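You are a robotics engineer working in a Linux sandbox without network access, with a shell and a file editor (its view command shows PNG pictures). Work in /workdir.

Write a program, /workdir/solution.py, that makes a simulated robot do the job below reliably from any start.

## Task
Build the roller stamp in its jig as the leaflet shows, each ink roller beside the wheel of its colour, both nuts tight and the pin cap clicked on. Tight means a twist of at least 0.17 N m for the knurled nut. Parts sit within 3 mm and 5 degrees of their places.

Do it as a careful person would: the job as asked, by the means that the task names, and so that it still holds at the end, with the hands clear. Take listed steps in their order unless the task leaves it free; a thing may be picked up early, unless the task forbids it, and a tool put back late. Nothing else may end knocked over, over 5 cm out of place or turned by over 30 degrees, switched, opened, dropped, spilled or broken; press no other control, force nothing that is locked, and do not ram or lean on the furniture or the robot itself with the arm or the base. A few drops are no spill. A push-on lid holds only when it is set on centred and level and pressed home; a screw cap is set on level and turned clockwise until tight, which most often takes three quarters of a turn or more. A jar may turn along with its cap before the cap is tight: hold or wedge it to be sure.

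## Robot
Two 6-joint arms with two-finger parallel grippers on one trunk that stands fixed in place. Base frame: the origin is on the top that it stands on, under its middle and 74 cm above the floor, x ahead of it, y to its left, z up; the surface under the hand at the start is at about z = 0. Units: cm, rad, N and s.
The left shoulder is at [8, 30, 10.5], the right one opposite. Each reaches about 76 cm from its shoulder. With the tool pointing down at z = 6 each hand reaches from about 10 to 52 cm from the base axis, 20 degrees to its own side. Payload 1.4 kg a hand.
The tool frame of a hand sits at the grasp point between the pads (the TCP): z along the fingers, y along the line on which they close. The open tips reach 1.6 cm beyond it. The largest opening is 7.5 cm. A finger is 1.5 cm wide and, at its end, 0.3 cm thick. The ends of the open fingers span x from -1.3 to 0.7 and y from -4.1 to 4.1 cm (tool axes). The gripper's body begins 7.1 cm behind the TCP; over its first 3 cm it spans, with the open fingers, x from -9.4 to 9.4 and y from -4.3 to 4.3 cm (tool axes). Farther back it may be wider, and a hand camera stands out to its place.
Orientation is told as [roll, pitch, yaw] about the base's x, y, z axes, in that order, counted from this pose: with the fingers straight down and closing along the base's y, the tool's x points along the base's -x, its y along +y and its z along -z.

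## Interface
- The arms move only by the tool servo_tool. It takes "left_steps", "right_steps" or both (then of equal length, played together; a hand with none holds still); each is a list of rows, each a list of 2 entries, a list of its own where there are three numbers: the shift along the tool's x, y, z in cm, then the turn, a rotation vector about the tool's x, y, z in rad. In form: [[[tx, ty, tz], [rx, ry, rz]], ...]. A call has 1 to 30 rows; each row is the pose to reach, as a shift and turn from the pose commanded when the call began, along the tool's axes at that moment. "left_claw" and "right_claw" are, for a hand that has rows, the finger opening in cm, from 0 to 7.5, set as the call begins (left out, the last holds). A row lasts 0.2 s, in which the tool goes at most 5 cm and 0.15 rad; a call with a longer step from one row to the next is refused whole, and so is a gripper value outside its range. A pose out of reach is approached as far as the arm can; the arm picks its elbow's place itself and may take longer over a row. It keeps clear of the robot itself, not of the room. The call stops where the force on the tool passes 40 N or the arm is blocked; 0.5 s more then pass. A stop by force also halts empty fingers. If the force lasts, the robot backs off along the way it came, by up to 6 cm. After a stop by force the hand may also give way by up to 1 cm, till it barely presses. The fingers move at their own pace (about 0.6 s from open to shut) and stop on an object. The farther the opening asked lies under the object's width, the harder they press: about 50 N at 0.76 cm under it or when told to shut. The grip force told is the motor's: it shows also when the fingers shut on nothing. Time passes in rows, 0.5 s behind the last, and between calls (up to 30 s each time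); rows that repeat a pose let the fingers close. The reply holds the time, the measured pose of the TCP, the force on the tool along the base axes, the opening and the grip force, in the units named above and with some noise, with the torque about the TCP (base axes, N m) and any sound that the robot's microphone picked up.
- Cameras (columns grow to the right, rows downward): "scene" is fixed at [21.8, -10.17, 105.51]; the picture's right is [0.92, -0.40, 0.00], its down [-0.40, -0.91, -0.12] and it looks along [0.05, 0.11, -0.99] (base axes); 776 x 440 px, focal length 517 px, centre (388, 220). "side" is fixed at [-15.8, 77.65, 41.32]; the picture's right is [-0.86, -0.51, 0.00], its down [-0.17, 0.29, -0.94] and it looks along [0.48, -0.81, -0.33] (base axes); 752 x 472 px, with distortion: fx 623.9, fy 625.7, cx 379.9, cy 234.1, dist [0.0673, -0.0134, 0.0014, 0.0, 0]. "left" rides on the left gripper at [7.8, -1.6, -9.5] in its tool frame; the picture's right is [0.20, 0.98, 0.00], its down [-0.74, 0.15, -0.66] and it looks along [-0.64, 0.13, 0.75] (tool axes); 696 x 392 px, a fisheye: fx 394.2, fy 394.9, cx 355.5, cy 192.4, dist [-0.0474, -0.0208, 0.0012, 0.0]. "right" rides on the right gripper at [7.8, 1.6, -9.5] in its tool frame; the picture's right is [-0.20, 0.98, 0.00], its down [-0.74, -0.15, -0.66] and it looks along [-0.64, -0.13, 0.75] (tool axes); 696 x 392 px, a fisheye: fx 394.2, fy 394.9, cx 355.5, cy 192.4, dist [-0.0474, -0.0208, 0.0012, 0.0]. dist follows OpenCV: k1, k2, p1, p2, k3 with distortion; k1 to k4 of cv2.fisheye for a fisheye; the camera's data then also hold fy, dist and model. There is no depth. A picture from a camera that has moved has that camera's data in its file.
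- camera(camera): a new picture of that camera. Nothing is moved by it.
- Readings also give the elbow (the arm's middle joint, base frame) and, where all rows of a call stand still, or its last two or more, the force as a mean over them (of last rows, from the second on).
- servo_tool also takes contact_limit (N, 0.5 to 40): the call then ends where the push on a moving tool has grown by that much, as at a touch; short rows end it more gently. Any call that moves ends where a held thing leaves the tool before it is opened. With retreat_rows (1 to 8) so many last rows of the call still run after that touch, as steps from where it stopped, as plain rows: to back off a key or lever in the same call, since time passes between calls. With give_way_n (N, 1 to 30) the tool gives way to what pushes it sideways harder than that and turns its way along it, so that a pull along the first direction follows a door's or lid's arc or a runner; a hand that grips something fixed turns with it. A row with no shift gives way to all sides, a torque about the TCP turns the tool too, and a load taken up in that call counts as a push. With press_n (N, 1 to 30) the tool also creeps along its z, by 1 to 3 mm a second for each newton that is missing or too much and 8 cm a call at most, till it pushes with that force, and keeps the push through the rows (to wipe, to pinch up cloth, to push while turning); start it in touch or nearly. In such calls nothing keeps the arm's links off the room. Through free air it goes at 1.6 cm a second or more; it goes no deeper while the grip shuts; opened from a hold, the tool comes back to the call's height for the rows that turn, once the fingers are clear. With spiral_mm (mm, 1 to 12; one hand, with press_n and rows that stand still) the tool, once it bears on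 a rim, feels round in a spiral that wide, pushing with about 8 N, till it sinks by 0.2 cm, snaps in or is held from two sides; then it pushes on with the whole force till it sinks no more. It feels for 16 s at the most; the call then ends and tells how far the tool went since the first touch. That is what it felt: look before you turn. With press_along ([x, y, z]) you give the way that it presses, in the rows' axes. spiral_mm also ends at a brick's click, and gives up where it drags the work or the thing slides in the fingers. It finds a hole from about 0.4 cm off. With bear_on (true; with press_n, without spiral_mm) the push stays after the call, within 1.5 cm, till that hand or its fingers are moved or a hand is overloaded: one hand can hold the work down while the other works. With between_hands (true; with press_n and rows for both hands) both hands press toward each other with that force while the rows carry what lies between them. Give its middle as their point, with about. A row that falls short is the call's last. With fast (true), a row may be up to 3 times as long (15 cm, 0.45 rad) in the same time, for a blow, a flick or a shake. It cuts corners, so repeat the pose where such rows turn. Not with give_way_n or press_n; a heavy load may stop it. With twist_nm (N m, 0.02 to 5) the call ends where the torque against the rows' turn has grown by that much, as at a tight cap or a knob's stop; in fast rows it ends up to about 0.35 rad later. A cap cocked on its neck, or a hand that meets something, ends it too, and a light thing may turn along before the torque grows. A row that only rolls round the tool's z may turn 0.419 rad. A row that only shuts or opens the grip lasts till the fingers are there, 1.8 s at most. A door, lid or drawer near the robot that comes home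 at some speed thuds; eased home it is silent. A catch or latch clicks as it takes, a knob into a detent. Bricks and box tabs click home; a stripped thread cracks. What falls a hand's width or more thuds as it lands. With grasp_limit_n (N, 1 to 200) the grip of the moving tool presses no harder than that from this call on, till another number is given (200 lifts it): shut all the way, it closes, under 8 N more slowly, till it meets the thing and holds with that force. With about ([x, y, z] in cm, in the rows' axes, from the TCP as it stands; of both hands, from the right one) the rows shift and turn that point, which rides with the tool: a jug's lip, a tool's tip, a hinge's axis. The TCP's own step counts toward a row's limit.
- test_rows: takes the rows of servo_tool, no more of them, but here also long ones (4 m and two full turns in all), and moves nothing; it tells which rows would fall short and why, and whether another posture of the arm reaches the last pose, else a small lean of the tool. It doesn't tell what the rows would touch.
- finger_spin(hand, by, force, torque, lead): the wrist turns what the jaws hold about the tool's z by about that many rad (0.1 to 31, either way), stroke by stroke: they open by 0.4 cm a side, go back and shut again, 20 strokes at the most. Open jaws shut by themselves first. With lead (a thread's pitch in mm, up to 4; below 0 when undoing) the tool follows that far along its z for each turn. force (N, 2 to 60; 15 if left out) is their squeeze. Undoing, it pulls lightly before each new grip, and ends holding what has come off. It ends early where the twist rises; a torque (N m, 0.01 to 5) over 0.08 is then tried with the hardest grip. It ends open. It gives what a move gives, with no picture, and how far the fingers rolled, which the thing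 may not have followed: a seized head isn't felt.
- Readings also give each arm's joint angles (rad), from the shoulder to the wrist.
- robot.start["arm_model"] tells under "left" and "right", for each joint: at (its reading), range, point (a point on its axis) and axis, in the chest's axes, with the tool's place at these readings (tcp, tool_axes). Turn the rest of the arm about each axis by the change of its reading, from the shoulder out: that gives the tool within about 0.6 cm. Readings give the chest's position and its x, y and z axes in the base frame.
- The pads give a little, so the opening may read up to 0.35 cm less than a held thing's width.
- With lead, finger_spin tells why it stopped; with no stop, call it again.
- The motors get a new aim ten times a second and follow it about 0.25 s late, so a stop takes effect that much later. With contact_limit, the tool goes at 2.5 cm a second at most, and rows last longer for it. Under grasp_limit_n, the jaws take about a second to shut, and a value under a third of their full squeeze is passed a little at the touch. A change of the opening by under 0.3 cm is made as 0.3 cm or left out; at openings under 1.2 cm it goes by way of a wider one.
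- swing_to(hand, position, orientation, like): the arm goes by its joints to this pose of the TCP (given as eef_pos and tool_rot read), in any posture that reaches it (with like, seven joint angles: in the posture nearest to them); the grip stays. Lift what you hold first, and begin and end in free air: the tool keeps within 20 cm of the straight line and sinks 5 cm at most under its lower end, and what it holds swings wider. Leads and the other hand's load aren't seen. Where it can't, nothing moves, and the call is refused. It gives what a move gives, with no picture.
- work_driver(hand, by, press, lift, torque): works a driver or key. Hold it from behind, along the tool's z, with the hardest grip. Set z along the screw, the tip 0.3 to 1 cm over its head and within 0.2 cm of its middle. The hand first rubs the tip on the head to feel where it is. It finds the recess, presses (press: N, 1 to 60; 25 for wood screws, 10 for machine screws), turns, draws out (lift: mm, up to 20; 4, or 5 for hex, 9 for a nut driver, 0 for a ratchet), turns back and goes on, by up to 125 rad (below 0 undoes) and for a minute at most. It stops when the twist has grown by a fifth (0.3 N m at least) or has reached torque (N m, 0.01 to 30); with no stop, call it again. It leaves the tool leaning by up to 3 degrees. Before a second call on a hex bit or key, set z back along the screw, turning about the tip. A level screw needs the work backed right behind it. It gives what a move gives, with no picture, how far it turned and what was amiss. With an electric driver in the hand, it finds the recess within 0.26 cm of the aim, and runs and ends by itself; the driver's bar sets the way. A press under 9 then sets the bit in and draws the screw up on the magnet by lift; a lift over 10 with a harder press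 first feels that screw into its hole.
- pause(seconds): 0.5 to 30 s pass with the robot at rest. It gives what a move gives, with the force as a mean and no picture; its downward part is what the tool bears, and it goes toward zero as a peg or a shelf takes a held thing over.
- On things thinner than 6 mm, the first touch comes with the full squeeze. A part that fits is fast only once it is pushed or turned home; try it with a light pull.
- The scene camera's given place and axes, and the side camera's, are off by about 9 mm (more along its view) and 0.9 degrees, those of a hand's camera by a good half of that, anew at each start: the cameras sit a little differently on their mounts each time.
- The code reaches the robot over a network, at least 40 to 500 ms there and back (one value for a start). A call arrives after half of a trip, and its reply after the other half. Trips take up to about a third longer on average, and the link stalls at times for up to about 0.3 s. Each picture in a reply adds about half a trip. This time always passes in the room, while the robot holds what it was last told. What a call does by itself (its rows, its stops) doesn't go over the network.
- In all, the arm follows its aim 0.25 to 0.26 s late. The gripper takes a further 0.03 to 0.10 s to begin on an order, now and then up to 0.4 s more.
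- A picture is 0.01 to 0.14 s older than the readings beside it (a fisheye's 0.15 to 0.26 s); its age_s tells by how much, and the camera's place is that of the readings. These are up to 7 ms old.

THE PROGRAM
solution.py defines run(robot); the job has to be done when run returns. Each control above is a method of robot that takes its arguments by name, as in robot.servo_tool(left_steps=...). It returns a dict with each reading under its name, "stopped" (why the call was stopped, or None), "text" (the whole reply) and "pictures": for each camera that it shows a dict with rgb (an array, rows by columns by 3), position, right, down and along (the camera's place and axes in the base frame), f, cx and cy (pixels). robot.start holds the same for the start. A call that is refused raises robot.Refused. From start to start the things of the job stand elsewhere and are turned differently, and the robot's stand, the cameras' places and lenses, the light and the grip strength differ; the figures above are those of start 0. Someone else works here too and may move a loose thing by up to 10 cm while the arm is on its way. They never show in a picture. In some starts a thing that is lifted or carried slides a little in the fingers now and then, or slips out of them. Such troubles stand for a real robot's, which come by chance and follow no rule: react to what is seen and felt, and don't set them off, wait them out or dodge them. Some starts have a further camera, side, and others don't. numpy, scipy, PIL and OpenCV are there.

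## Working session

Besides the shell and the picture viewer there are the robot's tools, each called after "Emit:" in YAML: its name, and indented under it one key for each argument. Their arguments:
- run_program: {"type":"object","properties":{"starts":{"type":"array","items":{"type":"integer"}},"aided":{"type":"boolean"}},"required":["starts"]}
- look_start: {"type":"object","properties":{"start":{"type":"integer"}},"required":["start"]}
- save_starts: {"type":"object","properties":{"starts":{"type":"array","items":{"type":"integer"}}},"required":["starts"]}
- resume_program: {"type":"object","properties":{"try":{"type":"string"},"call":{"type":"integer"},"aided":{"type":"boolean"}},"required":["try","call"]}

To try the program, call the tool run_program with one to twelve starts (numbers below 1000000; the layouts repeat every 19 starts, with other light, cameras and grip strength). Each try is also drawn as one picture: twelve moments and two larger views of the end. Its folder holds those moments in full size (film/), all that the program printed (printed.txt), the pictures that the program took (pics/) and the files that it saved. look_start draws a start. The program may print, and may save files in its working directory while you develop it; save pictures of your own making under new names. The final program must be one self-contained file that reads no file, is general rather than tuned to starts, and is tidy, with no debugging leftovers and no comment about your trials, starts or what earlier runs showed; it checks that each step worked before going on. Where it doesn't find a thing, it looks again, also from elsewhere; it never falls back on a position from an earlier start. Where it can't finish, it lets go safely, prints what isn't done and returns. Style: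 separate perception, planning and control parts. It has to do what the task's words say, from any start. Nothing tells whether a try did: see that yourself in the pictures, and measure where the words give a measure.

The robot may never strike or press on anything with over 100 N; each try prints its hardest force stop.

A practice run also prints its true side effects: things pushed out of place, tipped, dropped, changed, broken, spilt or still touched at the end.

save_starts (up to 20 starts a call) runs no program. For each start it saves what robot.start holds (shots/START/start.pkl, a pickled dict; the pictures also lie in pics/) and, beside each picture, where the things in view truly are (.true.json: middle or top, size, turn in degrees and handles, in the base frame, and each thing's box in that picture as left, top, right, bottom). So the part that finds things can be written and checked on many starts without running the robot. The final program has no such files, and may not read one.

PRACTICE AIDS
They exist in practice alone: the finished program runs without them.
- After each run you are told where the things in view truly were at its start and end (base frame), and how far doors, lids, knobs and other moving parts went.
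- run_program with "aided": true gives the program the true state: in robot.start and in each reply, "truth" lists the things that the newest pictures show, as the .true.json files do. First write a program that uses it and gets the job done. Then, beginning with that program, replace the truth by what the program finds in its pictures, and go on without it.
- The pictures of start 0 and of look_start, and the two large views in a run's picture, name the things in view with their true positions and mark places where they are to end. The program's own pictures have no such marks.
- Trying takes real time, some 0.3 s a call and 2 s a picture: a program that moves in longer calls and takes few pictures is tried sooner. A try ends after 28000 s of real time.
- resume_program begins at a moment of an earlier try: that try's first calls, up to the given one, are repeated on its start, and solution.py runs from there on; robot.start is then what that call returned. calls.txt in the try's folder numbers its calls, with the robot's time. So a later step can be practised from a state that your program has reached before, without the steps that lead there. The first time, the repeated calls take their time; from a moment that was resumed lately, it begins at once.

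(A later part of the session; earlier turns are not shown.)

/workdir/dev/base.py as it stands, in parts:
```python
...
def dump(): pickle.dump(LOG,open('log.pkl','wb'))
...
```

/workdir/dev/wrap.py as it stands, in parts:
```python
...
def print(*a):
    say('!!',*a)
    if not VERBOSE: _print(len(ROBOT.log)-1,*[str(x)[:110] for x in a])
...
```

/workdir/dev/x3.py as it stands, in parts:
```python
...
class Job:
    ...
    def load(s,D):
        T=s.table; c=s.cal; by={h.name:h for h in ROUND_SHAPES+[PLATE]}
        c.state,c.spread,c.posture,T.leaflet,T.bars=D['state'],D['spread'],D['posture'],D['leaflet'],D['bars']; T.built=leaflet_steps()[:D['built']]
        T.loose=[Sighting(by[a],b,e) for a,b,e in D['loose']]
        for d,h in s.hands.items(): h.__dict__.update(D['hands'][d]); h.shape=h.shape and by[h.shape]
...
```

Emit:
run_program:
  starts: [222,319,417,513,610,707,804,901,257,353,453,549]
  aided: false

```text
start 222: the program ran to its end; ended at 2241 s after 1134 calls; force stops 0; side effects: none; picture: runs/045_start222/film.png
truly, at the start (base frame, cm): red picture wheel middle [33.8, 41.8, 0.6], turned -97.0 degrees; red ink roller middle [18.1, -2.3, 1.0], turned -145.0 degrees; yellow picture wheel middle [42.9, 41.4, 0.6], turned -72.0 degrees; spacer ring middle [45.8, 35.0, 0.4], turned 179.0 degrees; yellow ink roller middle [37.6, 2.2, 1.0], turned 161.0 degrees; green picture wheel middle [21.2, 24.1, 0.6], turned -61.0 degrees; spacer ring middle [28.2, 3.7, 0.4], turned -47.0 degrees; green ink roller middle [46.2, 9.0, 1.0], turned -74.0 degrees; blue picture wheel middle [34.8, 50.3, 0.6], turned -113.0 degrees; spacer ring middle [26.4, 43.6, 0.4], turned -21.0 degrees; blue ink roller middle [21.3, 3.8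, 1.0], turned 21.0 degrees; purple picture wheel middle [13.2, 44.3, 0.6], turned 102.0 degrees; spacer ring middle [33.0, 6.3, 0.4], turned -76.0 degrees; purple ink roller middle [38.1, 7.3, 1.0], turned -91.0 degrees; wooden grip middle [14.0, 12.5, 4.8], turned -55.0 degrees; side plate middle [44.0, 27.0, 1.3], turned -90.0 degrees
truly, at the end (base frame, cm): red picture wheel middle [34.1, 29.3, 2.5], turned -57.0 degrees; red ink roller middle [34.0, 25.6, 2.6], turned -69.0 degrees; yellow picture wheel middle [34.0, 29.2, 4.4], turned -97.0 degrees; spacer ring middle [34.0, 29.2, 9.1], turned 27.0 degrees; yellow ink roller middle [34.0, 25.5, 4.5], turned -152.0 degrees; green picture wheel middle [34.0, 29.2, 6.3], turned -4.0 degrees; spacer ring middle [34.0, 29.2, 5.4], turned -16.0 degrees; green ink roller middle [34.0, 25.6, 6.4], turned -25.0 degrees; blue picture wheel middle [34.0, 29.3, 8.2], turned -141.0 degrees; spacer ring middle [34.0, 29.2, 7.2], turned -94.0 degrees; blue ink roller middle [34.0, 25.6, 8.3], turned -105.0 degrees; purple picture wheel middle [34.1, 29.3, 10.1], turned 102.0 degrees; spacer ring middle [34.0, 29.2, 3.5], turned -36.0 degrees; purple ink roller middle [34.0, 25.6, 10.2], turned -49.0 degrees; wooden grip middle [33.9, 16.8, 6.4], turned -41.0 degrees; side plate middle [34.0, 23.0, 11.2], turned -91.0 degrees
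mounting the red wheel: the red wheel is not where it was seen
The stamp is built.

start 319: the program ran to its end; ended at 2141 s after 1000 calls; force stops 0; side effects: none; picture: runs/045_start319/film.png
truly, at the start (base frame, cm): red picture wheel middle [23.0, 14.5, 0.6], turned -114.0 degrees; red ink roller middle [27.7, -23.9, 1.0], turned -59.0 degrees; yellow picture wheel middle [38.0, 21.1, 0.6], turned -112.0 degrees; spacer ring middle [20.2, -12.3, 0.4], turned -88.0 degrees; yellow ink roller middle [38.0, -22.2, 1.0], turned -4.0 degrees; green picture wheel middle [27.4, 27.6, 0.6], turned -3.0 degrees; spacer ring middle [16.7, -7.7, 0.4], turned -169.0 degrees; green ink roller middle [38.0, -13.9, 1.0], turned 85.0 degrees; blue picture wheel middle [38.5, 31.8, 0.6], turned -8.0 degrees; spacer ring middle [19.3, 0.5, 0.4], turned 107.0 degrees; blue ink roller middle [7.8, -3.4, 1.0], turned 110.0 degrees; purple picture wheel middle [17.1, 27.5, 0.6], turned 99.0 degrees; spacer ring middle [26.4, -3.1, 0.4], turned -86.0 degrees; purple ink roller middle [30.0, -13.1, 1.0], turned -163.0 degrees; wooden grip middle [45.1, -22.3, 4.8], turned 8.0 degrees; side plate middle [44.0, 7.0, 1.3], turned -90.0 degrees
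truly, at the end (base frame, cm): red picture wheel middle [34.1, 9.1, 2.5], turned 50.0 degrees; red ink roller middle [34.0, 5.5, 2.6], turned 75.0 degrees; yellow picture wheel middle [34.1, 9.2, 4.4], turned -113.0 degrees; spacer ring middle [34.1, 9.2, 5.4], turned -174.0 degrees; yellow ink roller middle [34.0, 5.5, 4.5], turned 67.0 degrees; green picture wheel middle [34.1, 9.1, 6.3], turned 177.0 degrees; spacer ring middle [34.1, 9.2, 3.5], turned 77.0 degrees; green ink roller middle [34.0, 5.5, 6.4], turned 115.0 degrees; blue picture wheel middle [34.1, 9.1, 8.2], turned -24.0 degrees; spacer ring middle [34.1, 9.1, 9.1], turned 147.0 degrees; blue ink roller middle [34.1, 5.5, 8.3], turned 65.0 degrees; purple picture wheel middle [34.1, 9.2, 10.1], turned 161.0 degrees; spacer ring middle [34.1, 9.2, 7.2], turned 141.0 degrees; purple ink roller middle [34.1, 5.5, 10.2], turned 179.0 degrees; wooden grip middle [33.9, -3.4, 6.4], turned 38.0 degrees; side plate middle [34.0, 3.0, 11.3], turned -91.0 degrees
mounting the green wheel: the fingers did not close on the green wheel
The stamp is built.

start 417: the program ran to its end; ended at 1982 s after 1073 calls; force stops 0; side effects: none; picture: runs/045_start417/film.png
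truly, at the start (base frame, cm): red picture wheel middle [22.1, 34.7, 0.6], turned -126.0 degrees; red ink roller middle [34.7, 12.5, 1.0], turned 81.0 degrees; yellow picture wheel middle [36.5, 48.4, 0.6], turned 116.0 degrees; spacer ring middle [39.7, 65.3, 0.4], turned -16.0 degrees; yellow ink roller middle [30.7, 6.0, 1.0], turned -82.0 degrees; green picture wheel middle [24.1, 43.1, 0.6], turned 17.0 degrees; spacer ring middle [43.5, 23.1, 0.4], turned -162.0 degrees; green ink roller middle [45.2, 17.9, 1.0], turned 157.0 degrees; blue picture wheel middle [46.4, 65.4, 0.6], turned -123.0 degrees; spacer ring middle [18.6, 22.8, 0.4], turned -152.0 degrees; blue ink roller middle [14.4, 12.6, 1.0], turned -82.0 degrees; purple picture wheel middle [25.9, 51.3, 0.6], turned -115.0 degrees; spacer ring middle [13.4, 58.8, 0.4], turned -128.0 degrees; purple ink roller middle [24.6, 21.2, 1.0], turned 106.0 degrees; wooden grip middle [56.8, 5.9, 4.8], turned 115.0 degrees; side plate middle [44.0, 37.0, 1.3], turned -90.0 degrees
truly, at the end (base frame, cm): red picture wheel middle [34.1, 39.4, 2.5], turned -57.0 degrees; red ink roller middle [34.1, 35.6, 2.6], turned -81.0 degrees; yellow picture wheel middle [34.1, 39.3, 4.4], turned 127.0 degrees; spacer ring middle [34.1, 39.3, 9.1], turned -32.0 degrees; yellow ink roller middle [34.1, 35.7, 4.5], turned -26.0 degrees; green picture wheel middle [34.1, 39.3, 6.3], turned 37.0 degrees; spacer ring middle [34.1, 39.3, 3.5], turned -60.0 degrees; green ink roller middle [34.1, 35.7, 6.4], turned -172.0 degrees; blue picture wheel middle [34.1, 39.3, 8.2], turned -105.0 degrees; spacer ring middle [34.1, 39.3, 5.4], turned 68.0 degrees; blue ink roller middle [34.1, 35.7, 8.3], turned -112.0 degrees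; purple picture wheel middle [34.1, 39.4, 10.1], turned 64.0 degrees; spacer ring middle [34.1, 39.3, 7.2], turned 150.0 degrees; purple ink roller middle [34.1, 35.7, 10.2], turned 105.0 degrees; wooden grip middle [34.0, 26.9, 6.4], turned 113.0 degrees; side plate middle [34.0, 33.1, 11.2], turned -91.0 degrees
tightening the nut: the left hand can't get where it should
The stamp is built.

start 513: the program ran to its end; ended at 1954 s after 989 calls; force stops 0; side effects: none; picture: runs/045_start513/film.png
truly, at the start (base frame, cm): red picture wheel middle [20.2, 6.6, 0.6], turned -93.0 degrees; red ink roller middle [26.5, -9.9, 1.0], turned 63.0 degrees; yellow picture wheel middle [42.7, 22.1, 0.6], turned -14.0 degrees; spacer ring middle [15.7, -0.8, 0.4], turned -148.0 degrees; yellow ink roller middle [28.9, -21.0, 1.0], turned -112.0 degrees; green picture wheel middle [19.3, 23.1, 0.6], turned 49.0 degrees; spacer ring middle [46.8, 5.1, 0.4], turned -144.0 degrees; green ink roller middle [47.3, -14.5, 1.0], turned -88.0 degrees; blue picture wheel middle [38.2, 34.7, 0.6], turned -85.0 degrees; spacer ring middle [47.1, 15.7, 0.4], turned 2.0 degrees; blue ink roller middle [14.5, -10.5, 1.0], turned -142.0 degrees; purple picture wheel middle [33.2, 22.6, 0.6], turned -3.0 degrees; spacer ring middle [20.6, -15.1, 0.4], turned -47.0 degrees; purple ink roller middle [28.3, -15.9, 1.0], turned -97.0 degrees; wooden grip middle [54.2, -24.0, 4.8], turned -172.0 degrees; side plate middle [44.0, 7.0, 1.3], turned -90.0 degrees
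truly, at the end (base frame, cm): red picture wheel middle [34.1, 9.3, 2.5], turned -54.0 degrees; red ink roller middle [34.1, 5.5, 2.6], turned 71.0 degrees; yellow picture wheel middle [34.1, 9.3, 4.4], turned -25.0 degrees; spacer ring middle [34.1, 9.3, 3.5], turned 99.0 degrees; yellow ink roller middle [34.1, 5.6, 4.5], turned -105.0 degrees; green picture wheel middle [34.1, 9.2, 6.3], turned 123.0 degrees; spacer ring middle [34.1, 9.2, 9.1], turned -175.0 degrees; green ink roller middle [34.0, 5.6, 6.4], turned -18.0 degrees; blue picture wheel middle [34.1, 9.3, 8.2], turned 84.0 degrees; blue ink roller middle [34.1, 5.6, 8.3], turned -153.0 degrees; purple picture wheel middle [34.0, 9.3, 10.1], turned 26.0 degrees; spacer ring middle [34.1, 9.2, 5.4], turned 3.0 degrees; purple ink roller middle [34.1, 5.6, 10.2], turned -132.0 degrees; wooden grip middle [33.9, -3.3, 6.4], turned -128.0 degrees; side plate middle [34.0, 3.1, 11.2], turned -91.0 degrees; knurled nut middle [34.1, 9.3, 12.2], turned 130.0 degrees
mounting the spacer: the spacer is not where it was seen
mounting the grip: there is no room to take the grip
The stamp is built.

start 610: the program ran to its end; ended at 1895 s after 955 calls; force stops 0; side effects: none; picture: runs/045_start610/film.png
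truly, at the start (base frame, cm): red picture wheel middle [24.4, 12.1, 0.6], turned 25.0 degrees; red ink roller middle [27.0, -14.6, 1.0], turned 20.0 degrees; yellow picture wheel middle [36.8, 21.6, 0.6], turned -78.0 degrees; spacer ring middle [43.7, 29.6, 0.4], turned 153.0 degrees; yellow ink roller middle [29.6, -21.0, 1.0], turned 149.0 degrees; green picture wheel middle [15.3, 19.8, 0.6], turned -85.0 degrees; spacer ring middle [30.7, 20.3, 0.4], turned 70.0 degrees; green ink roller middle [37.5, -18.8, 1.0], turned 37.0 degrees; blue picture wheel middle [36.5, 30.1, 0.6], turned -106.0 degrees; spacer ring middle [10.8, 11.7, 0.4], turned 176.0 degrees; blue ink roller middle [15.6, -3.5, 1.0], turned 138.0 degrees; purple picture wheel middle [29.2, 36.0, 0.6], turned 176.0 degrees; spacer ring middle [23.3, 0.3, 0.4], turned 156.0 degrees; purple ink roller middle [36.1, -13.0, 1.0], turned -61.0 degrees; wooden grip middle [43.1, -18.3, 4.8], turned 177.0 degrees; side plate middle [44.0, 7.0, 1.3], turned -90.0 degrees
truly, at the end (base frame, cm): red picture wheel middle [34.1, 9.1, 2.5], turned -126.0 degrees; red ink roller middle [34.1, 5.5, 2.6], turned 13.0 degrees; yellow picture wheel middle [34.1, 9.1, 4.4], turned 41.0 degrees; spacer ring middle [34.1, 9.1, 9.1], turned 137.0 degrees; yellow ink roller middle [34.1, 5.5, 4.5], turned 159.0 degrees; green picture wheel middle [34.1, 9.1, 6.3], turned -5.0 degrees; green ink roller middle [34.1, 5.5, 6.4], turned 116.0 degrees; blue picture wheel middle [34.1, 9.1, 8.2], turned 73.0 degrees; spacer ring middle [34.1, 9.1, 7.2], turned -40.0 degrees; blue ink roller middle [34.1, 5.5, 8.3], turned 125.0 degrees; purple picture wheel middle [34.1, 9.2, 10.1], turned -175.0 degrees; spacer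 ring middle [34.1, 9.1, 3.5], turned 18.0 degrees; purple ink roller middle [34.1, 5.5, 10.2], turned -13.0 degrees; wooden grip middle [34.0, -3.3, 6.4], turned -149.0 degrees; side plate middle [34.0, 2.9, 11.3], turned -91.0 degrees; knurled nut middle [34.1, 9.2, 12.2], turned -119.0 degrees
The stamp is built.

start 707: the program ran to its end; ended at 1885 s after 980 calls; force stops 0; side effects: none; picture: runs/045_start707/film.png
truly, at the start (base frame, cm): red picture wheel middle [34.0, 18.1, 0.6], turned -94.0 degrees; red ink roller middle [29.8, -23.2, 1.0], turned -55.0 degrees; yellow picture wheel middle [44.5, 22.4, 0.6], turned -105.0 degrees; spacer ring middle [24.3, 10.7, 0.4], turned -97.0 degrees; yellow ink roller middle [26.2, -12.2, 1.0], turned -107.0 degrees; green picture wheel middle [25.1, 24.4, 0.6], turned -139.0 degrees; spacer ring middle [15.6, -1.9, 0.4], turned 175.0 degrees; green ink roller middle [36.2, -15.6, 1.0], turned 106.0 degrees; blue picture wheel middle [36.3, 31.0, 0.6], turned 115.0 degrees; spacer ring middle [25.6, -28.2, 0.4], turned 69.0 degrees; blue ink roller middle [19.0, -11.4, 1.0], turned 176.0 degrees; purple picture wheel middle [16.4, 23.9, 0.6], turned -100.0 degrees; spacer ring middle [40.5, 16.7, 0.4], turned 87.0 degrees; purple ink roller middle [22.8, -5.0, 1.0], turned 102.0 degrees; wooden grip middle [19.8, -17.7, 4.8], turned 144.0 degrees; side plate middle [44.0, 7.0, 1.3], turned -90.0 degrees
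truly, at the end (base frame, cm): red picture wheel middle [34.1, 9.1, 2.5], turned -65.0 degrees; red ink roller middle [34.0, 5.5, 2.6], turned -17.0 degrees; yellow picture wheel middle [34.1, 9.1, 4.4], turned -116.0 degrees; spacer ring middle [34.1, 9.1, 3.5], turned 124.0 degrees; yellow ink roller middle [34.0, 5.5, 4.5], turned -137.0 degrees; green picture wheel middle [34.1, 9.1, 6.3], turned -42.0 degrees; spacer ring middle [34.1, 9.2, 5.4], turned 78.0 degrees; green ink roller middle [34.0, 5.5, 6.4], turned 127.0 degrees; blue picture wheel middle [34.1, 9.1, 8.2], turned 93.0 degrees; blue ink roller middle [34.0, 5.5, 8.3], turned 160.0 degrees; purple picture wheel middle [34.1, 9.1, 10.1], turned -43.0 degrees; spacer ring middle [34.1, 9.1, 7.2], turned 78.0 degrees; purple ink roller middle [34.0, 5.5, 10.2], turned 69.0 degrees; wooden grip middle [33.9, -3.3, 6.4], turned 170.0 degrees; side plate middle [34.0, 3.0, 11.2], turned -91.0 degrees; knurled nut middle [34.1, 9.2, 12.2], turned -141.0 degrees
The stamp is built.

start 804: the program ran to its end; ended at 2152 s after 1023 calls; force stops 0; side effects: none; picture: runs/045_start804/film.png
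truly, at the start (base frame, cm): red picture wheel middle [30.4, 21.2, 0.6], turned -125.0 degrees; red ink roller middle [29.7, -16.3, 1.0], turned -37.0 degrees; yellow picture wheel middle [47.3, 23.4, 0.6], turned -83.0 degrees; spacer ring middle [18.2, -6.5, 0.4], turned 45.0 degrees; yellow ink roller middle [22.5, -21.5, 1.0], turned 126.0 degrees; green picture wheel middle [22.4, 13.0, 0.6], turned 30.0 degrees; spacer ring middle [43.2, -23.9, 0.4], turned 19.0 degrees; green ink roller middle [34.5, -17.5, 1.0], turned -106.0 degrees; blue picture wheel middle [41.9, 31.7, 0.6], turned -4.0 degrees; spacer ring middle [34.7, -22.5, 0.4], turned -154.0 degrees; blue ink roller middle [23.7, 1.8, 1.0], turned 56.0 degrees; purple picture wheel middle [27.3, 35.0, 0.6], turned -173.0 degrees; spacer ring middle [14.5, 17.7, 0.4], turned -134.0 degrees; purple ink roller middle [34.7, -11.4, 1.0], turned -109.0 degrees; wooden grip middle [27.7, -5.2, 4.8], turned 46.0 degrees; side plate middle [44.0, 7.0, 1.3], turned -90.0 degrees
truly, at the end (base frame, cm): red picture wheel middle [34.0, 9.3, 2.5], turned -97.0 degrees; red ink roller middle [34.0, 5.6, 2.6], turned 76.0 degrees; yellow picture wheel middle [34.0, 9.3, 4.4], turned -154.0 degrees; spacer ring middle [34.0, 9.4, 3.5], turned -100.0 degrees; yellow ink roller middle [34.0, 5.6, 4.5], turned -104.0 degrees; green picture wheel middle [34.0, 9.3, 6.3], turned -159.0 degrees; spacer ring middle [34.0, 9.4, 7.2], turned 84.0 degrees; green ink roller middle [34.0, 5.6, 6.4], turned -88.0 degrees; blue picture wheel middle [34.0, 9.3, 8.2], turned -16.0 degrees; spacer ring middle [34.0, 9.3, 9.1], turned -147.0 degrees; blue ink roller middle [34.0, 5.7, 8.3], turned -46.0 degrees; purple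 picture wheel middle [34.0, 9.4, 10.1], turned -103.0 degrees; spacer ring middle [34.0, 9.3, 5.4], turned -34.0 degrees; purple ink roller middle [34.0, 5.7, 10.2], turned -80.0 degrees; wooden grip middle [33.9, -3.1, 6.4], turned 54.0 degrees; side plate middle [34.0, 3.1, 11.3], turned -91.0 degrees
The stamp is built.

start 901: the program ran to its end; ended at 1901 s after 992 calls; force stops 0; side effects: none; picture: runs/045_start901/film.png
truly, at the start (base frame, cm): red picture wheel middle [18.7, -0.4, 0.6], turned -58.0 degrees; red ink roller middle [26.9, -25.8, 1.0], turned -138.0 degrees; yellow picture wheel middle [37.9, 14.8, 0.6], turned -86.0 degrees; spacer ring middle [10.8, -10.3, 0.4], turned -65.0 degrees; yellow ink roller middle [38.3, -23.6, 1.0], turned 83.0 degrees; green picture wheel middle [20.2, 13.5, 0.6], turned 71.0 degrees; spacer ring middle [10.7, -0.5, 0.4], turned -67.0 degrees; green ink roller middle [35.5, -16.7, 1.0], turned -83.0 degrees; blue picture wheel middle [35.1, 26.2, 0.6], turned -88.0 degrees; spacer ring middle [5.7, -18.1, 0.4], turned 26.0 degrees; blue ink roller middle [17.0, -14.3, 1.0], turned 122.0 degrees; purple picture wheel middle [15.5, 23.7, 0.6], turned 22.0 degrees; spacer ring middle [12.0, -5.1, 0.4], turned -18.0 degrees; purple ink roller middle [24.9, -17.2, 1.0], turned 75.0 degrees; wooden grip middle [41.6, -33.2, 4.8], turned 25.0 degrees; side plate middle [39.0, 2.0, 1.3], turned -90.0 degrees
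truly, at the end (base frame, cm): red picture wheel middle [29.0, 4.2, 2.5], turned 152.0 degrees; red ink roller middle [29.0, 0.6, 2.6], turned -110.0 degrees; yellow picture wheel middle [29.0, 4.2, 4.4], turned -87.0 degrees; spacer ring middle [29.0, 4.2, 7.2], turned -13.0 degrees; yellow ink roller middle [29.0, 0.6, 4.5], turned 130.0 degrees; green picture wheel middle [29.0, 4.2, 6.3], turned 173.0 degrees; spacer ring middle [29.0, 4.2, 5.4], turned 70.0 degrees; green ink roller middle [29.0, 0.6, 6.4], turned -46.0 degrees; blue picture wheel middle [29.0, 4.2, 8.2], turned -106.0 degrees; spacer ring middle [29.0, 4.2, 9.1], turned 121.0 degrees; blue ink roller middle [29.0, 0.5, 8.3], turned 107.0 degrees; purple picture wheel middle [29.0, 4.2, 10.1], turned 73.0 degrees; spacer ring middle [29.0, 4.3, 3.5], turned 127.0 degrees; purple ink roller middle [29.0, 0.5, 10.2], turned -155.0 degrees; wooden grip middle [28.9, -8.3, 6.4], turned 72.0 degrees; side plate middle [29.0, -2.1, 11.2], turned -91.0 degrees
The stamp is built.

start 257: the program ran to its end; ended at 2642 s after 1150 calls; force stops 0; side effects: none; picture: runs/045_start257/film.png
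truly, at the start (base frame, cm): red picture wheel middle [34.8, 24.9, 0.6], turned 100.0 degrees; red ink roller middle [32.2, -22.3, 1.0], turned -25.0 degrees; yellow picture wheel middle [45.0, 27.4, 0.6], turned -88.0 degrees; spacer ring middle [40.7, 17.8, 0.4], turned 179.0 degrees; yellow ink roller middle [25.3, -6.7, 1.0], turned -13.0 degrees; green picture wheel middle [19.7, 25.5, 0.6], turned -102.0 degrees; spacer ring middle [7.4, 0.8, 0.4], turned -116.0 degrees; green ink roller middle [42.0, -4.8, 1.0], turned -76.0 degrees; blue picture wheel middle [45.5, 36.0, 0.6], turned -17.0 degrees; spacer ring middle [14.9, 6.7, 0.4], turned -70.0 degrees; blue ink roller middle [20.4, -8.5, 1.0], turned 3.0 degrees; purple picture wheel middle [32.5, 37.8, 0.6], turned -58.0 degrees; spacer ring middle [30.2, -13.7, 0.4], turned 64.0 degrees; purple ink roller middle [31.2, -6.5, 1.0], turned -47.0 degrees; wooden grip middle [39.5, -10.8, 4.8], turned 150.0 degrees; side plate middle [44.0, 12.0, 1.3], turned -90.0 degrees
truly, at the end (base frame, cm): red picture wheel middle [34.1, 14.3, 2.5], turned 149.0 degrees; red ink roller middle [34.1, 10.6, 2.6], turned 91.0 degrees; yellow picture wheel middle [34.1, 14.3, 4.4], turned 113.0 degrees; spacer ring middle [34.1, 14.3, 9.1], turned -101.0 degrees; yellow ink roller middle [34.1, 10.6, 4.5], turned -108.0 degrees; green picture wheel middle [34.1, 14.3, 6.3], turned -32.0 degrees; spacer ring middle [34.1, 14.3, 7.2], turned 137.0 degrees; green ink roller middle [34.0, 10.6, 6.4], turned 37.0 degrees; blue picture wheel middle [34.1, 14.3, 8.2], turned -47.0 degrees; spacer ring middle [34.1, 14.3, 3.5], turned 10.0 degrees; blue ink roller middle [34.0, 10.6, 8.3], turned -18.0 degrees;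 purple picture wheel middle [34.1, 14.4, 10.1], turned 111.0 degrees; spacer ring middle [34.1, 14.3, 5.4], turned 28.0 degrees; purple ink roller middle [34.0, 10.7, 10.2], turned -45.0 degrees; wooden grip middle [33.9, 1.8, 6.4], turned 168.0 degrees; side plate middle [34.0, 8.1, 11.2], turned -91.0 degrees
mounting the spacer: the stamp does not show as it should
mounting the spacer: the spacer does not sit in the fingers as it should
mounting the spacer: the spacer is not where it was seen
mounting the spacer: the spacer is not where it was seen
mounting the spacer: the spacer is not where it was seen
mounting the spacer: the spacer is not where it was seen
The stamp is built.

start 353: the program ran to its end; ended at 2003 s after 1051 calls; force stops 0; side effects: none; picture: runs/045_start353/film.png
truly, at the start (base frame, cm): red picture wheel middle [40.8, 30.1, 0.6], turned -101.0 degrees; red ink roller middle [44.6, -8.4, 1.0], turned 157.0 degrees; yellow picture wheel middle [46.4, 40.8, 0.6], turned 93.0 degrees; spacer ring middle [16.3, 13.9, 0.4], turned -170.0 degrees; yellow ink roller middle [24.6, -6.3, 1.0], turned -85.0 degrees; green picture wheel middle [21.3, 22.4, 0.6], turned 33.0 degrees; spacer ring middle [46.9, 29.8, 0.4], turned 155.0 degrees; green ink roller middle [40.8, -0.7, 1.0], turned -122.0 degrees; blue picture wheel middle [27.8, 36.4, 0.6], turned -37.0 degrees; spacer ring middle [31.2, -3.8, 0.4], turned -13.0 degrees; blue ink roller middle [10.9, 12.6, 1.0], turned 140.0 degrees; purple picture wheel middle [34.0, 46.0, 0.6], turned 171.0 degrees; spacer ring middle [16.7, -16.1, 0.4], turned -15.0 degrees; purple ink roller middle [22.5, 3.2, 1.0], turned 88.0 degrees; wooden grip middle [29.3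, -19.5, 4.8], turned -170.0 degrees; side plate middle [44.0, 17.0, 1.3], turned -90.0 degrees
truly, at the end (base frame, cm): red picture wheel middle [34.1, 19.4, 2.5], turned -33.0 degrees; red ink roller middle [34.1, 15.6, 2.6], turned 176.0 degrees; yellow picture wheel middle [34.1, 19.4, 4.4], turned -86.0 degrees; spacer ring middle [34.1, 19.4, 9.1], turned -41.0 degrees; yellow ink roller middle [34.1, 15.6, 4.5], turned -155.0 degrees; green picture wheel middle [34.1, 19.4, 6.3], turned 92.0 degrees; spacer ring middle [34.1, 19.4, 3.5], turned 128.0 degrees; green ink roller middle [34.1, 15.6, 6.4], turned -107.0 degrees; blue picture wheel middle [34.1, 19.4, 8.2], turned 76.0 degrees; spacer ring middle [34.1, 19.4, 5.4], turned -124.0 degrees; blue ink roller middle [34.0, 15.6, 8.3], turned 96.0 degrees; purple picture wheel middle [34.1, 19.4, 10.1], turned -20.0 degrees; spacer ring middle [34.1, 19.4, 7.2], turned 68.0 degrees; purple ink roller middle [34.0, 15.6, 10.2], turned 64.0 degrees; wooden grip middle [34.0, 6.8, 6.4], turned -27.0 degrees; side plate middle [34.1, 13.1, 11.2], turned -91.0 degrees
mounting the green wheel: the green wheel is not where it was seen
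mounting the spacer: the left hand can't get where it should
mounting the red roller: the right hand can't get where it should
The stamp is built.

start 453: the program ran to its end; ended at 2350 s after 1169 calls; force stops 0; side effects: none; picture: runs/045_start453/film.png
truly, at the start (base frame, cm): red picture wheel middle [21.5, 17.3, 0.6], turned -12.0 degrees; red ink roller middle [28.4, -21.2, 1.0], turned 77.0 degrees; yellow picture wheel middle [36.6, 26.1, 0.6], turned -88.0 degrees; spacer ring middle [43.5, 17.8, 0.4], turned -150.0 degrees; yellow ink roller middle [36.4, -18.6, 1.0], turned 33.0 degrees; green picture wheel middle [15.5, 27.0, 0.6], turned 36.0 degrees; spacer ring middle [18.2, 4.8, 0.4], turned -159.0 degrees; green ink roller middle [38.6, -13.6, 1.0], turned -91.0 degrees; blue picture wheel middle [45.9, 24.8, 0.6], turned 128.0 degrees; spacer ring middle [33.6, -27.9, 0.4], turned 55.0 degrees; blue ink roller middle [11.4, -3.5, 1.0], turned 13.0 degrees; purple picture wheel middle [35.6, 34.3, 0.6], turned 140.0 degrees; spacer ring middle [11.9, -9.9, 0.4], turned -1.0 degrees; purple ink roller middle [22.9, -2.7, 1.0], turned -70.0 degrees; wooden grip middle [32.4, -34.0, 4.8], turned 112.0 degrees; side plate middle [44.0, 7.0, 1.3], turned -90.0 degrees
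truly, at the end (base frame, cm): red picture wheel middle [34.1, 9.3, 2.5], turned 109.0 degrees; red ink roller middle [34.0, 5.6, 2.6], turned -152.0 degrees; yellow picture wheel middle [34.1, 9.3, 4.4], turned -129.0 degrees; spacer ring middle [34.1, 9.3, 5.4], turned -145.0 degrees; yellow ink roller middle [34.1, 5.6, 4.5], turned 70.0 degrees; green picture wheel middle [34.1, 9.3, 6.3], turned 119.0 degrees; spacer ring middle [34.1, 9.3, 7.2], turned -89.0 degrees; green ink roller middle [34.1, 5.6, 6.4], turned 15.0 degrees; blue picture wheel middle [34.1, 9.3, 8.2], turned 65.0 degrees; blue ink roller middle [34.1, 5.6, 8.3], turned -4.0 degrees; purple picture wheel middle [34.1, 9.3, 10.1], turned 56.0 degrees; spacer ring middle [34.1, 9.3, 3.5], turned 88.0 degrees; purple ink roller middle [34.1, 5.7, 10.2], turned -100.0 degrees; wooden grip middle [34.0, -3.2, 6.4], turned -147.0 degrees; side plate middle [34.1, 3.1, 11.2], turned -91.0 degrees; knurled nut middle [34.1, 9.3, 12.2], turned -41.0 degrees
mounting the spacer: the spacer has slid to the fingers' edge
mounting the spacer: the left hand can't get where it should
withdrawing the left hand: the left hand can't get where it should
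mounting the nut: stopped in row 6 (left hand): the held thing left the tool; the commanded pose is now the measured one
The stamp is built.

start 549: the program ran to its end; ended at 2244 s after 1064 calls; force stops 0; side effects: none; picture: runs/045_start549/film.png
truly, at the start (base frame, cm): red picture wheel middle [29.1, 11.4, 0.6], turned 146.0 degrees; red ink roller middle [14.8, -18.6, 1.0], turned -57.0 degrees; yellow picture wheel middle [39.7, 19.3, 0.6], turned 113.0 degrees; spacer ring middle [26.3, -32.9, 0.4], turned 161.0 degrees; yellow ink roller middle [27.4, -27.3, 1.0], turned 51.0 degrees; green picture wheel middle [18.6, 18.4, 0.6], turned 105.0 degrees; spacer ring middle [15.4, -6.5, 0.4], turned -166.0 degrees; green ink roller middle [28.0, -21.5, 1.0], turned -80.0 degrees; blue picture wheel middle [41.6, 28.7, 0.6], turned -37.0 degrees; spacer ring middle [35.4, 10.1, 0.4], turned -18.0 degrees; blue ink roller middle [9.9, -18.4, 1.0], turned -110.0 degrees; purple picture wheel middle [26.8, 26.0, 0.6], turned -164.0 degrees; spacer ring middle [12.1, 1.6, 0.4], turned 127.0 degrees; purple ink roller middle [21.2, -11.4, 1.0], turned -154.0 degrees; wooden grip middle [1.7, -8.8, 4.8], turned 23.0 degrees; side plate middle [39.0, 2.0, 1.3], turned -90.0 degrees
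truly, at the end (base frame, cm): red picture wheel middle [29.1, 4.3, 2.5], turned 128.0 degrees; red ink roller middle [29.0, 0.6, 2.6], turned -112.0 degrees; yellow picture wheel middle [29.1, 4.3, 4.4], turned 97.0 degrees; spacer ring middle [29.1, 4.3, 7.2], turned -94.0 degrees; yellow ink roller middle [29.0, 0.6, 4.5], turned 80.0 degrees; green picture wheel middle [29.1, 4.3, 6.3], turned -172.0 degrees; spacer ring middle [29.1, 4.3, 5.4], turned -116.0 degrees; green ink roller middle [29.0, 0.6, 6.4], turned -78.0 degrees; blue picture wheel middle [29.1, 4.3, 8.2], turned 127.0 degrees; spacer ring middle [29.1, 4.3, 9.1], turned -30.0 degrees; blue ink roller middle [29.0, 0.6, 8.3], turned 102.0 degrees; purple picture wheel middle [29.1, 4.3, 10.1], turned -91.0 degrees; spacer ring middle [29.1, 4.3, 3.5], turned -112.0 degrees; purple ink roller middle [29.0, 0.6, 10.2], turned -163.0 degrees; wooden grip middle [28.9, -8.3, 6.4], turned -49.0 degrees; side plate middle [29.0, -2.0, 11.2], turned -91.0 degrees
The stamp is built.
```

```bash
cd /workdir && ls runs | grep 045 && cat dev/ends.py && ls runs/045_start453 && ls runs/045_start453/film
```

```text
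045_start222
045_start257
045_start319
045_start353
045_start417
045_start453
045_start513
045_start549
045_start610
045_start707
045_start804
045_start901
import sys; sys.path.insert(0,'/workdir/dev')
import glob,cv2,numpy as np
ims=[]
for d in sorted(glob.glob(f'/workdir/runs/{sys.argv[1]}_*')):
    f=sorted(glob.glob(d+'/pics/*left.png')+glob.glob(d+'/pics/*right.png'),key=lambda x:int(x.split('/')[-1].split('_')[0]))[-1]
    im=cv2.imread(f)[40:330,200:520].copy(); cv2.putText(im,d.split('start')[1],(5,20),0,0.7,(255,0,255),2); ims.append(im)
while len(ims)%4: ims.append(ims[0]*0)
cv2.imwrite('/tmp/a.png',np.vstack([np.hstack(ims[i:i+4]) for i in range(0,len(ims),4)]))
calls.txt
film
film.png
pics
printed.txt
solution.py
00_0s.png
01_80s.png
02_169s.png
03_407s.png
04_641s.png
05_805s.png
06_1008s.png
07_1239s.png
08_1530s.png
09_1827s.png
10_2137s.png
11_2350s.png
```

View /workdir/runs/045_start453/film.png

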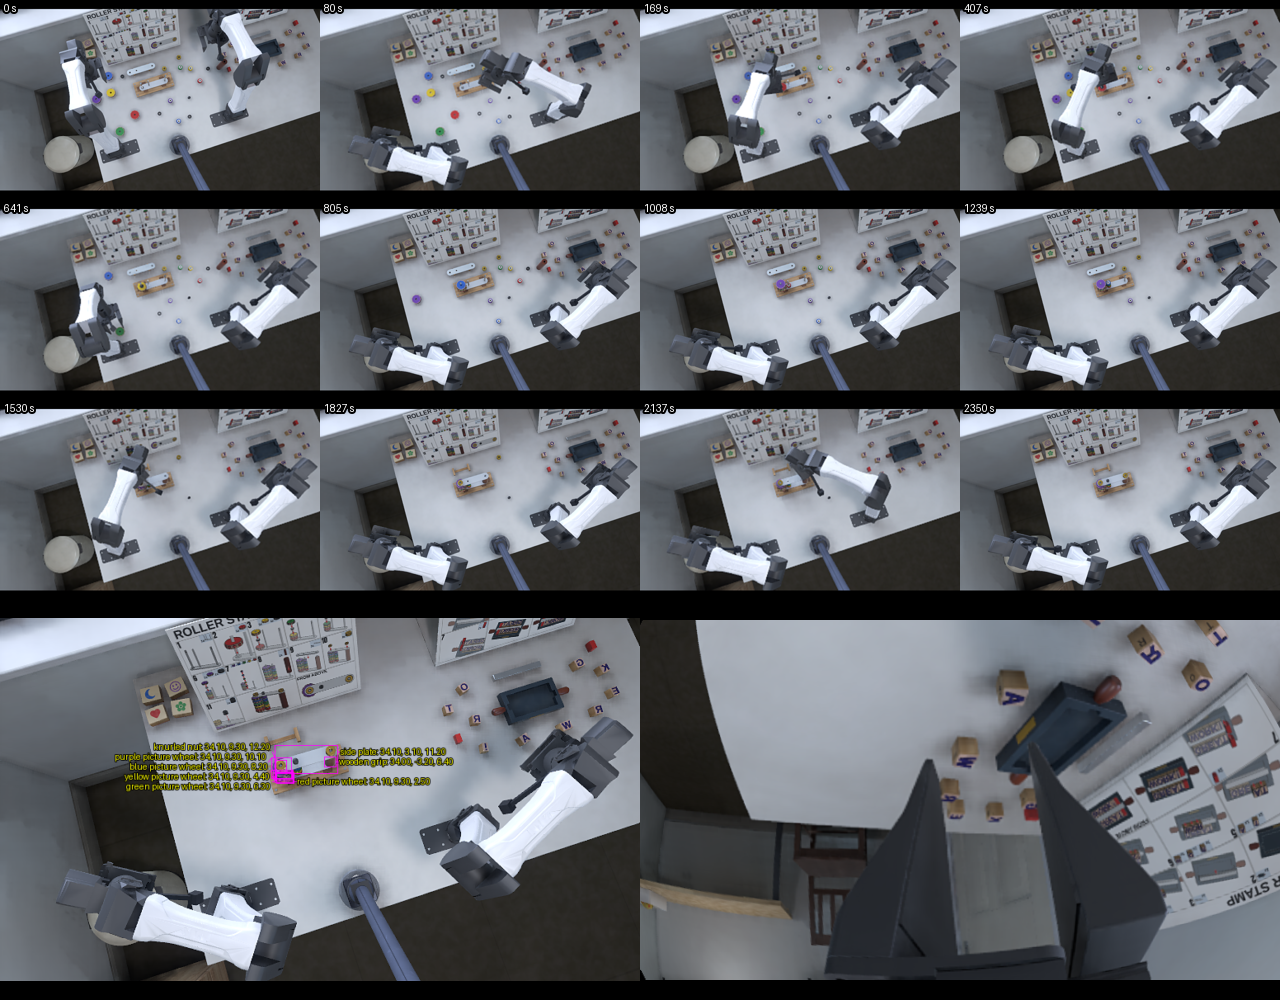

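```bash
cd /workdir && python dev/ends.py 045 && for d in runs/045_*; do echo "== $d"; grep -n -i -E "click|snap|thud|crack|heard|sound|left the tool" $d/calls.txt | tail -8 | cut -c1-220; done; tail -5 runs/045_start453/calls.txt | cut -c1-300
```

```text
== runs/045_start222
== runs/045_start257
== runs/045_start319
== runs/045_start353
== runs/045_start417
== runs/045_start453
== runs/045_start513
== runs/045_start549
== runs/045_start610
== runs/045_start707
== runs/045_start804
== runs/045_start901
1165 2341.4 s servo_tool
1166 2342.6 s servo_tool
1167 2343.9 s servo_tool
1168 2349.2 s servo_tool
1169 2350.1 s swing_to
```

View /tmp/a.png

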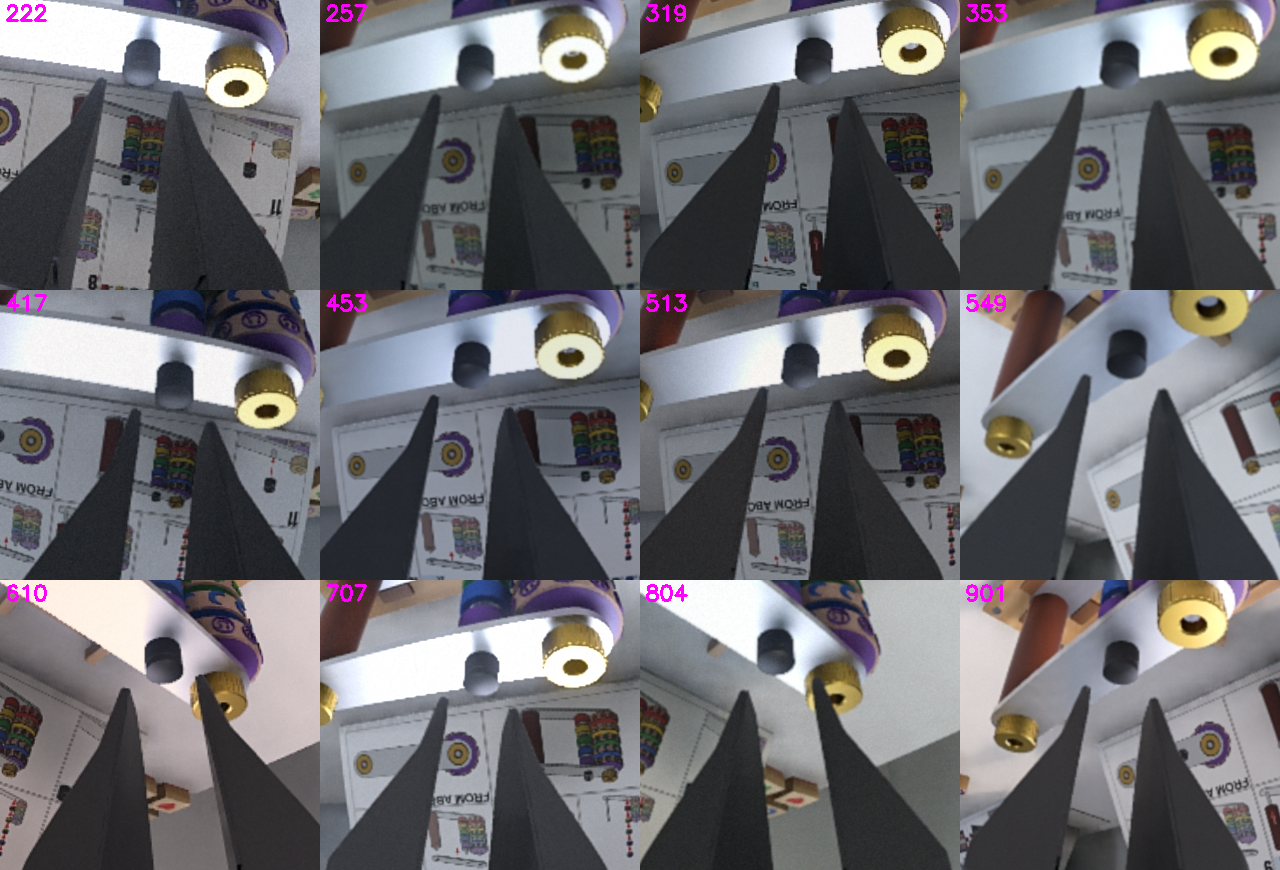

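```bash
cd /workdir && cat > dev/ends_scene.py <<'EOF'
import sys,glob,cv2,numpy as np,json,re
ims=[]
for d in sorted(glob.glob(f'/workdir/runs/{sys.argv[1]}_*')):
    f=sorted(glob.glob(d+'/film/*.png'))[-1]
    im=cv2.imread(f)
    js=sorted(glob.glob(d+'/pics/*scene.json'))
    c=json.load(open(js[0]))
    print(d,im.shape,list(c.keys()) if not ims else '')
    ims.append((d,im,c))
import pickle; pickle.dump(ims,open('/tmp/ends.pkl','wb'))
print(ims[0][2])
EOF
python dev/ends_scene.py 045; ls runs/045_start453/pics | wc -l; grep -n "left the tool\|def .*slip\|held thing" solution.py | head
```

```text
/workdir/runs/045_start222 (400, 640, 3) ['position', 'right', 'down', 'along', 'f', 'cx', 'cy', 'age_s']
/workdir/runs/045_start257 (400, 640, 3) 
/workdir/runs/045_start319 (400, 640, 3) 
/workdir/runs/045_start353 (400, 640, 3) 
/workdir/runs/045_start417 (400, 640, 3) 
/workdir/runs/045_start453 (400, 640, 3) 
/workdir/runs/045_start513 (400, 640, 3) 
/workdir/runs/045_start549 (400, 640, 3) 
/workdir/runs/045_start610 (400, 640, 3) 
/workdir/runs/045_start707 (400, 640, 3) 
/workdir/runs/045_start804 (400, 640, 3) 
/workdir/runs/045_start901 (400, 640, 3) 
{'position': [-9.36, 31.01, 136.31], 'right': [-0.3192, -0.9477, 0.0], 'down': [-0.9051, 0.3049, -0.2963], 'along': [0.2808, -0.0946, -0.9551], 'f': 604.4, 'cx': 388.0, 'cy': 220.0, 'age_s': 0.053}
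372
```

```bash
cd /workdir && grep -n "^class \|^def \|    def " solution.py | sed -n 1,260p
```

```text
24:def rot(vector):
28:def rot_log(matrix):
32:def pose(position=(0, 0, 0), axes=None):
40:def flat_pose(x, y, yaw=0.0, z=0.0):
44:def small_pose(step):
49:def pose_step(origin, target):
55:def inverse(frame):
59:def apply(frame, points):
63:def shifted(frame, shift):
67:def unit(vectors):
71:def apart(frame, other):
76:def heading(frame):
80:def wrap(angle):
84:def jacobian(function, x, step=1e-4):
89:class Kinematics:
95:    def __init__(self, start, side):
112:    def displaced(self, step):
118:    def chain(self, q):
134:    def forward(self, q):
137:    def loads(self, q):
145:    def solve(self, frame):
168:class Camera:
171:    def __init__(self, picture):
181:    def project(self, points):
189:    def rays(self, pixels):
199:    def shows(self, pixels, border=0.0):
203:class Solid:
206:    def __init__(self, corners, material="any", traced=True):
216:    def moved(self, frame, traced=None):
224:    def distance(self, points):
228:    def depth(self, rays):
241:    def outline(self, spacing):
254:def box(xs, ys, zs, material="any", traced=True):
258:def drum(radius, zs, material="any", ys=(0.0,), x=0.0, traced=True, sides=32):
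266:def capsule(start, end, radius, count=48):
273:def moved(solids, frame, traced=None):
313:def board_solids():
324:def frame_solids():
335:def leaflet_solid():
341:def leaflet_lines():
350:def stand_solids():
371:def bore(radius, height, y=0.0, material="bore"):
375:class Shape:
381:    def __init__(self, name, material, radius, height, pinch, solids, ys=(0.0,), mounted=None):
410:class Step(namedtuple("Step", "shape y seat top")):
414:    def rest(self):
419:def leaflet_steps():
440:def finger_slabs(side):
446:def finger_solids(width, traced=False):
456:def arm_solids(kinematics, joints):
463:def camera_mount(side):
477:class View:
480:    def __init__(self, picture):
493:    def slants(self):
501:    def slants_within(self, reach):
508:    def pixels(self, points):
511:    def ground(self, pixels, height):
518:def sample(image, pixels):
524:def nearest_solid(solids, rays):
533:def contrast_filter(inside, outside):
541:def visible_edges(camera, solids, spacing, room=2.0):
563:def find_edges(view, edges, reach):
584:def search_edges(view, trace, size):
613:def fit_outline(view, bodies, placing, size, fixed=()):
621:    def outline(x, spacing):
626:        def pixels_at(other):
632:    def trace(x):
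659:def top_view(view, height, step):
667:def disc(radius):
671:def peaks(image, least, radius, most):
677:def material_mask(tones, material, step):
688:def window(view, solids):
696:def expected_tones(view, solids, pixels):
711:def resemblance(view, solids, around, slack):
729:def presence(view, solids, around):
741:def in_sight(view, points, around):
749:def sight(view, shape, middle, around):
759:def find_round_parts(view, shapes, around, step=0.2):
777:def is_gone(view, part, around):
784:def stands_free(part, around):
789:def rivals(one, other):
796:def distinct(sightings, merit=attrgetter("score")):
805:def find_jig(view, step=0.3):
823:def find_leaflet(view, jig):
838:def find_plate(view, around, step=0.1):
855:        def at(x):
865:def find_bare_spots(view, places, radius):
874:def fit_camera(view, solids):
881:def fit_load(view, shape, held, mount, fixed):
886:    def attempt(drop, spread):
887:        def at(x):
910:class Calibration:
924:    def __init__(self, start):
931:    def slots(side):
934:    def restart(self, slots, values, deviations):
939:    def expect_jig(self, rough):
943:    def expect_frame_seated(self):
946:    def expect_frame_moved(self):
949:    def expect_frame_askew(self):
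952:    def flat(self, slots, state=None):
955:    def jig(self, state=None):
958:    def frame(self, state=None):
961:    def frame_slant(self):
966:    def part_height(self):
969:    def errors(self, side, state):
972:    def kinematics(self, side, state=None):
975:    def offsets(self, side, joints, state=None):
979:    def mount(self, side, state=None):
982:    def camera(self, view, state=None):
986:    def place(self, view):
997:    def match(self, view, bodies, frames_at, fixed):
1004:        def placing(state):
1014:    def learn(self, view, fit, gain, least):
1023:    def learn_mount(self, view):
1027:    def match_jig(self, view, stamp, fixed, step=None):
1035:        def frames_at(state):
1041:    def learn_jig(self, view, stamp, fixed, step=None):
1044:    def orient_jig(self, view, fixed):
1052:    def learn_part(self, view, part, fixed):
1057:        def frames_at(state):
1063:class Table:
1066:    def __init__(self, calibration):
1073:    def stamp(self, without=None):
1078:    def fixtures(self):
1082:    def neighbours(self):
1085:    def hulls(self, without=()):
1095:    def structures(self):
1100:    def obstacles(self, side=None, without=()):
1107:    def parts(self, shape):
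1110:    def needed(self):
1113:    def lacks(self, shapes):
1117:    def credit(self, part):
1121:    def keep(self, sightings):
1126:        def merit(part):
1133:    def replace(self, part, *others):
1136:    def survey(self, view, robot_solids):
1152:    def survey_plate(self, view, around):
1170:def hand_spheres(side, width):
1184:def load_spheres(shape, held):
1193:def clearance(kinematics, joints, spheres, obstacles, floor=True, enough=3.0):
1211:def hand_axes(tilt, yaw):
1216:def hold(shape, tilt, yaw):
1222:def grasp(part, tilt, yaw):
1227:def headroom(shape):
1232:def raised(tool, rise, slant=0.0):
1237:def column_room(kinematics, tools, rises, spheres, obstacles, slant=0.0):
1248:def tightness(room, gap, least=0.1):
1254:def tilts(shape):
1259:def tilt_cost(shape, tilt):
1271:def hidden_share(part, eyes, obstacles):
1281:def plan_picks(kinematics, side, tilt, part, obstacles, tried=()):
1305:def plan_first_look(kinematics, pick, obstacles):
1313:def plan_places(kinematics, side, tool, step, frame, obstacles):
1334:class Planner:
1339:    def __init__(self, table, step):
1344:    def place_cost(self, side, tilt, yaw=0.0):
1350:    def picks(self, part, leaving):
1356:    def through(self, pick):
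1360:    def relays(self, picks, spots):
1370:    def choose(self, spots):
1384:    def regrasp(self):
1389:def plan_shoves(kinematics, side, frame, step, obstacles):
1400:def plan_spots(table, view, shape, count=6):
1415:def first_clear(kinematics, side, tools, obstacles):
1421:def plan_jig_views(kinematics, side, jig, obstacles):
1433:def plan_lookouts(kinematics, side, obstacles):
1443:def joint_path(corners, step=0.08):
1449:def route(kinematics, start, goal, spheres, obstacles):
1470:class Mishap(Exception):
1474:class Arm:
1481:    def __init__(self, robot, side, calibration):
1488:    def call(self, control, **arguments):
1494:    def read(self, reply):
1501:    def kinematics(self):
1505:    def joints(self):
1509:    def tool(self):
1512:    def aim(self, joints, way):
1518:    def follow(self, path, width=None, rest=1):
1530:    def send(self, commands, width=None, **options):
1552:    def anchor(self):
1560:    def grip(self, width, **options):
1563:    def look(self):
1576:class Hand(Arm):
1587:    def __init__(self, robot, side, table):
1598:    def joints_for(self, tool):
1601:    def travel(self, joints, width=None):
1607:    def fold(self):
1614:    def park(self):
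1619:    def slide(self, tool, pace=0.8, rest=1):
1625:    def land(self, tool, width=None, slant=0.0):
1640:    def rise(self):
1648:    def look(self):
1654:    def own_solids(self, view):
1659:    def beside_jig(self, view):
1663:    def measure_jig(self, view, step=None):
1667:    def measure_part(self, view, part):
1676:    def measure_load(self, view):
1687:    def holds(self):
1690:    def judge(self, view, step):
1698:    def confirm(self, part):
1709:    def squeeze(self, shape, force):
1713:    def take(self, pick):
1751:    def release(self):
1755:    def set_down(self, way):
1766:    def withdraw(self):
1779:    def over(self, step, yaw, height, beside=(0, 0, 0), held=None):
1784:    def load_offset(self, step):
1788:    def choose_place(self, step):
1795:    def hover(self, step, place, beside):
1810:    def thread(self, step):
1825:    def mount(self, step):
1842:    def turn(self, step, corners, height=None, rest=1):
1847:    def straddle(self, step, tilt, margin):
1859:    def nudge(self, step, yaw, by):
1867:    def pinch(self, shape, force):
1873:    def wrench(self, step, yaw, end):
1887:    def tighten(self, step, tilt):
1916:    def shove(self, way):
1933:    def click(self, step, tilt):
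1956:class Job:
1961:    def __init__(self, robot):
1969:    def use(self, side=None):
1976:    def arm_solids(self):
1979:    def scene_view(self):
1985:    def hand_views(self, plan):
1992:    def lookouts(self):
1995:    def jig_views(self):
1999:    def get_bearings(self):
2021:    def map_table(self, scene):
2025:    def look_for(self, shape):
2038:    def is_mounted(self, step):
2046:    def fetch(self, step):
2060:    def mount(self, step):
2070:    def tighten(self, step):
2074:    def frame_slant(self):
2083:    def seat(self):
2096:    def click(self, step):
2100:    def tasks(self):
2109:    def withdraw(self):
2113:    def attempt(self, name, task, recover):
2126:def run(robot):
```

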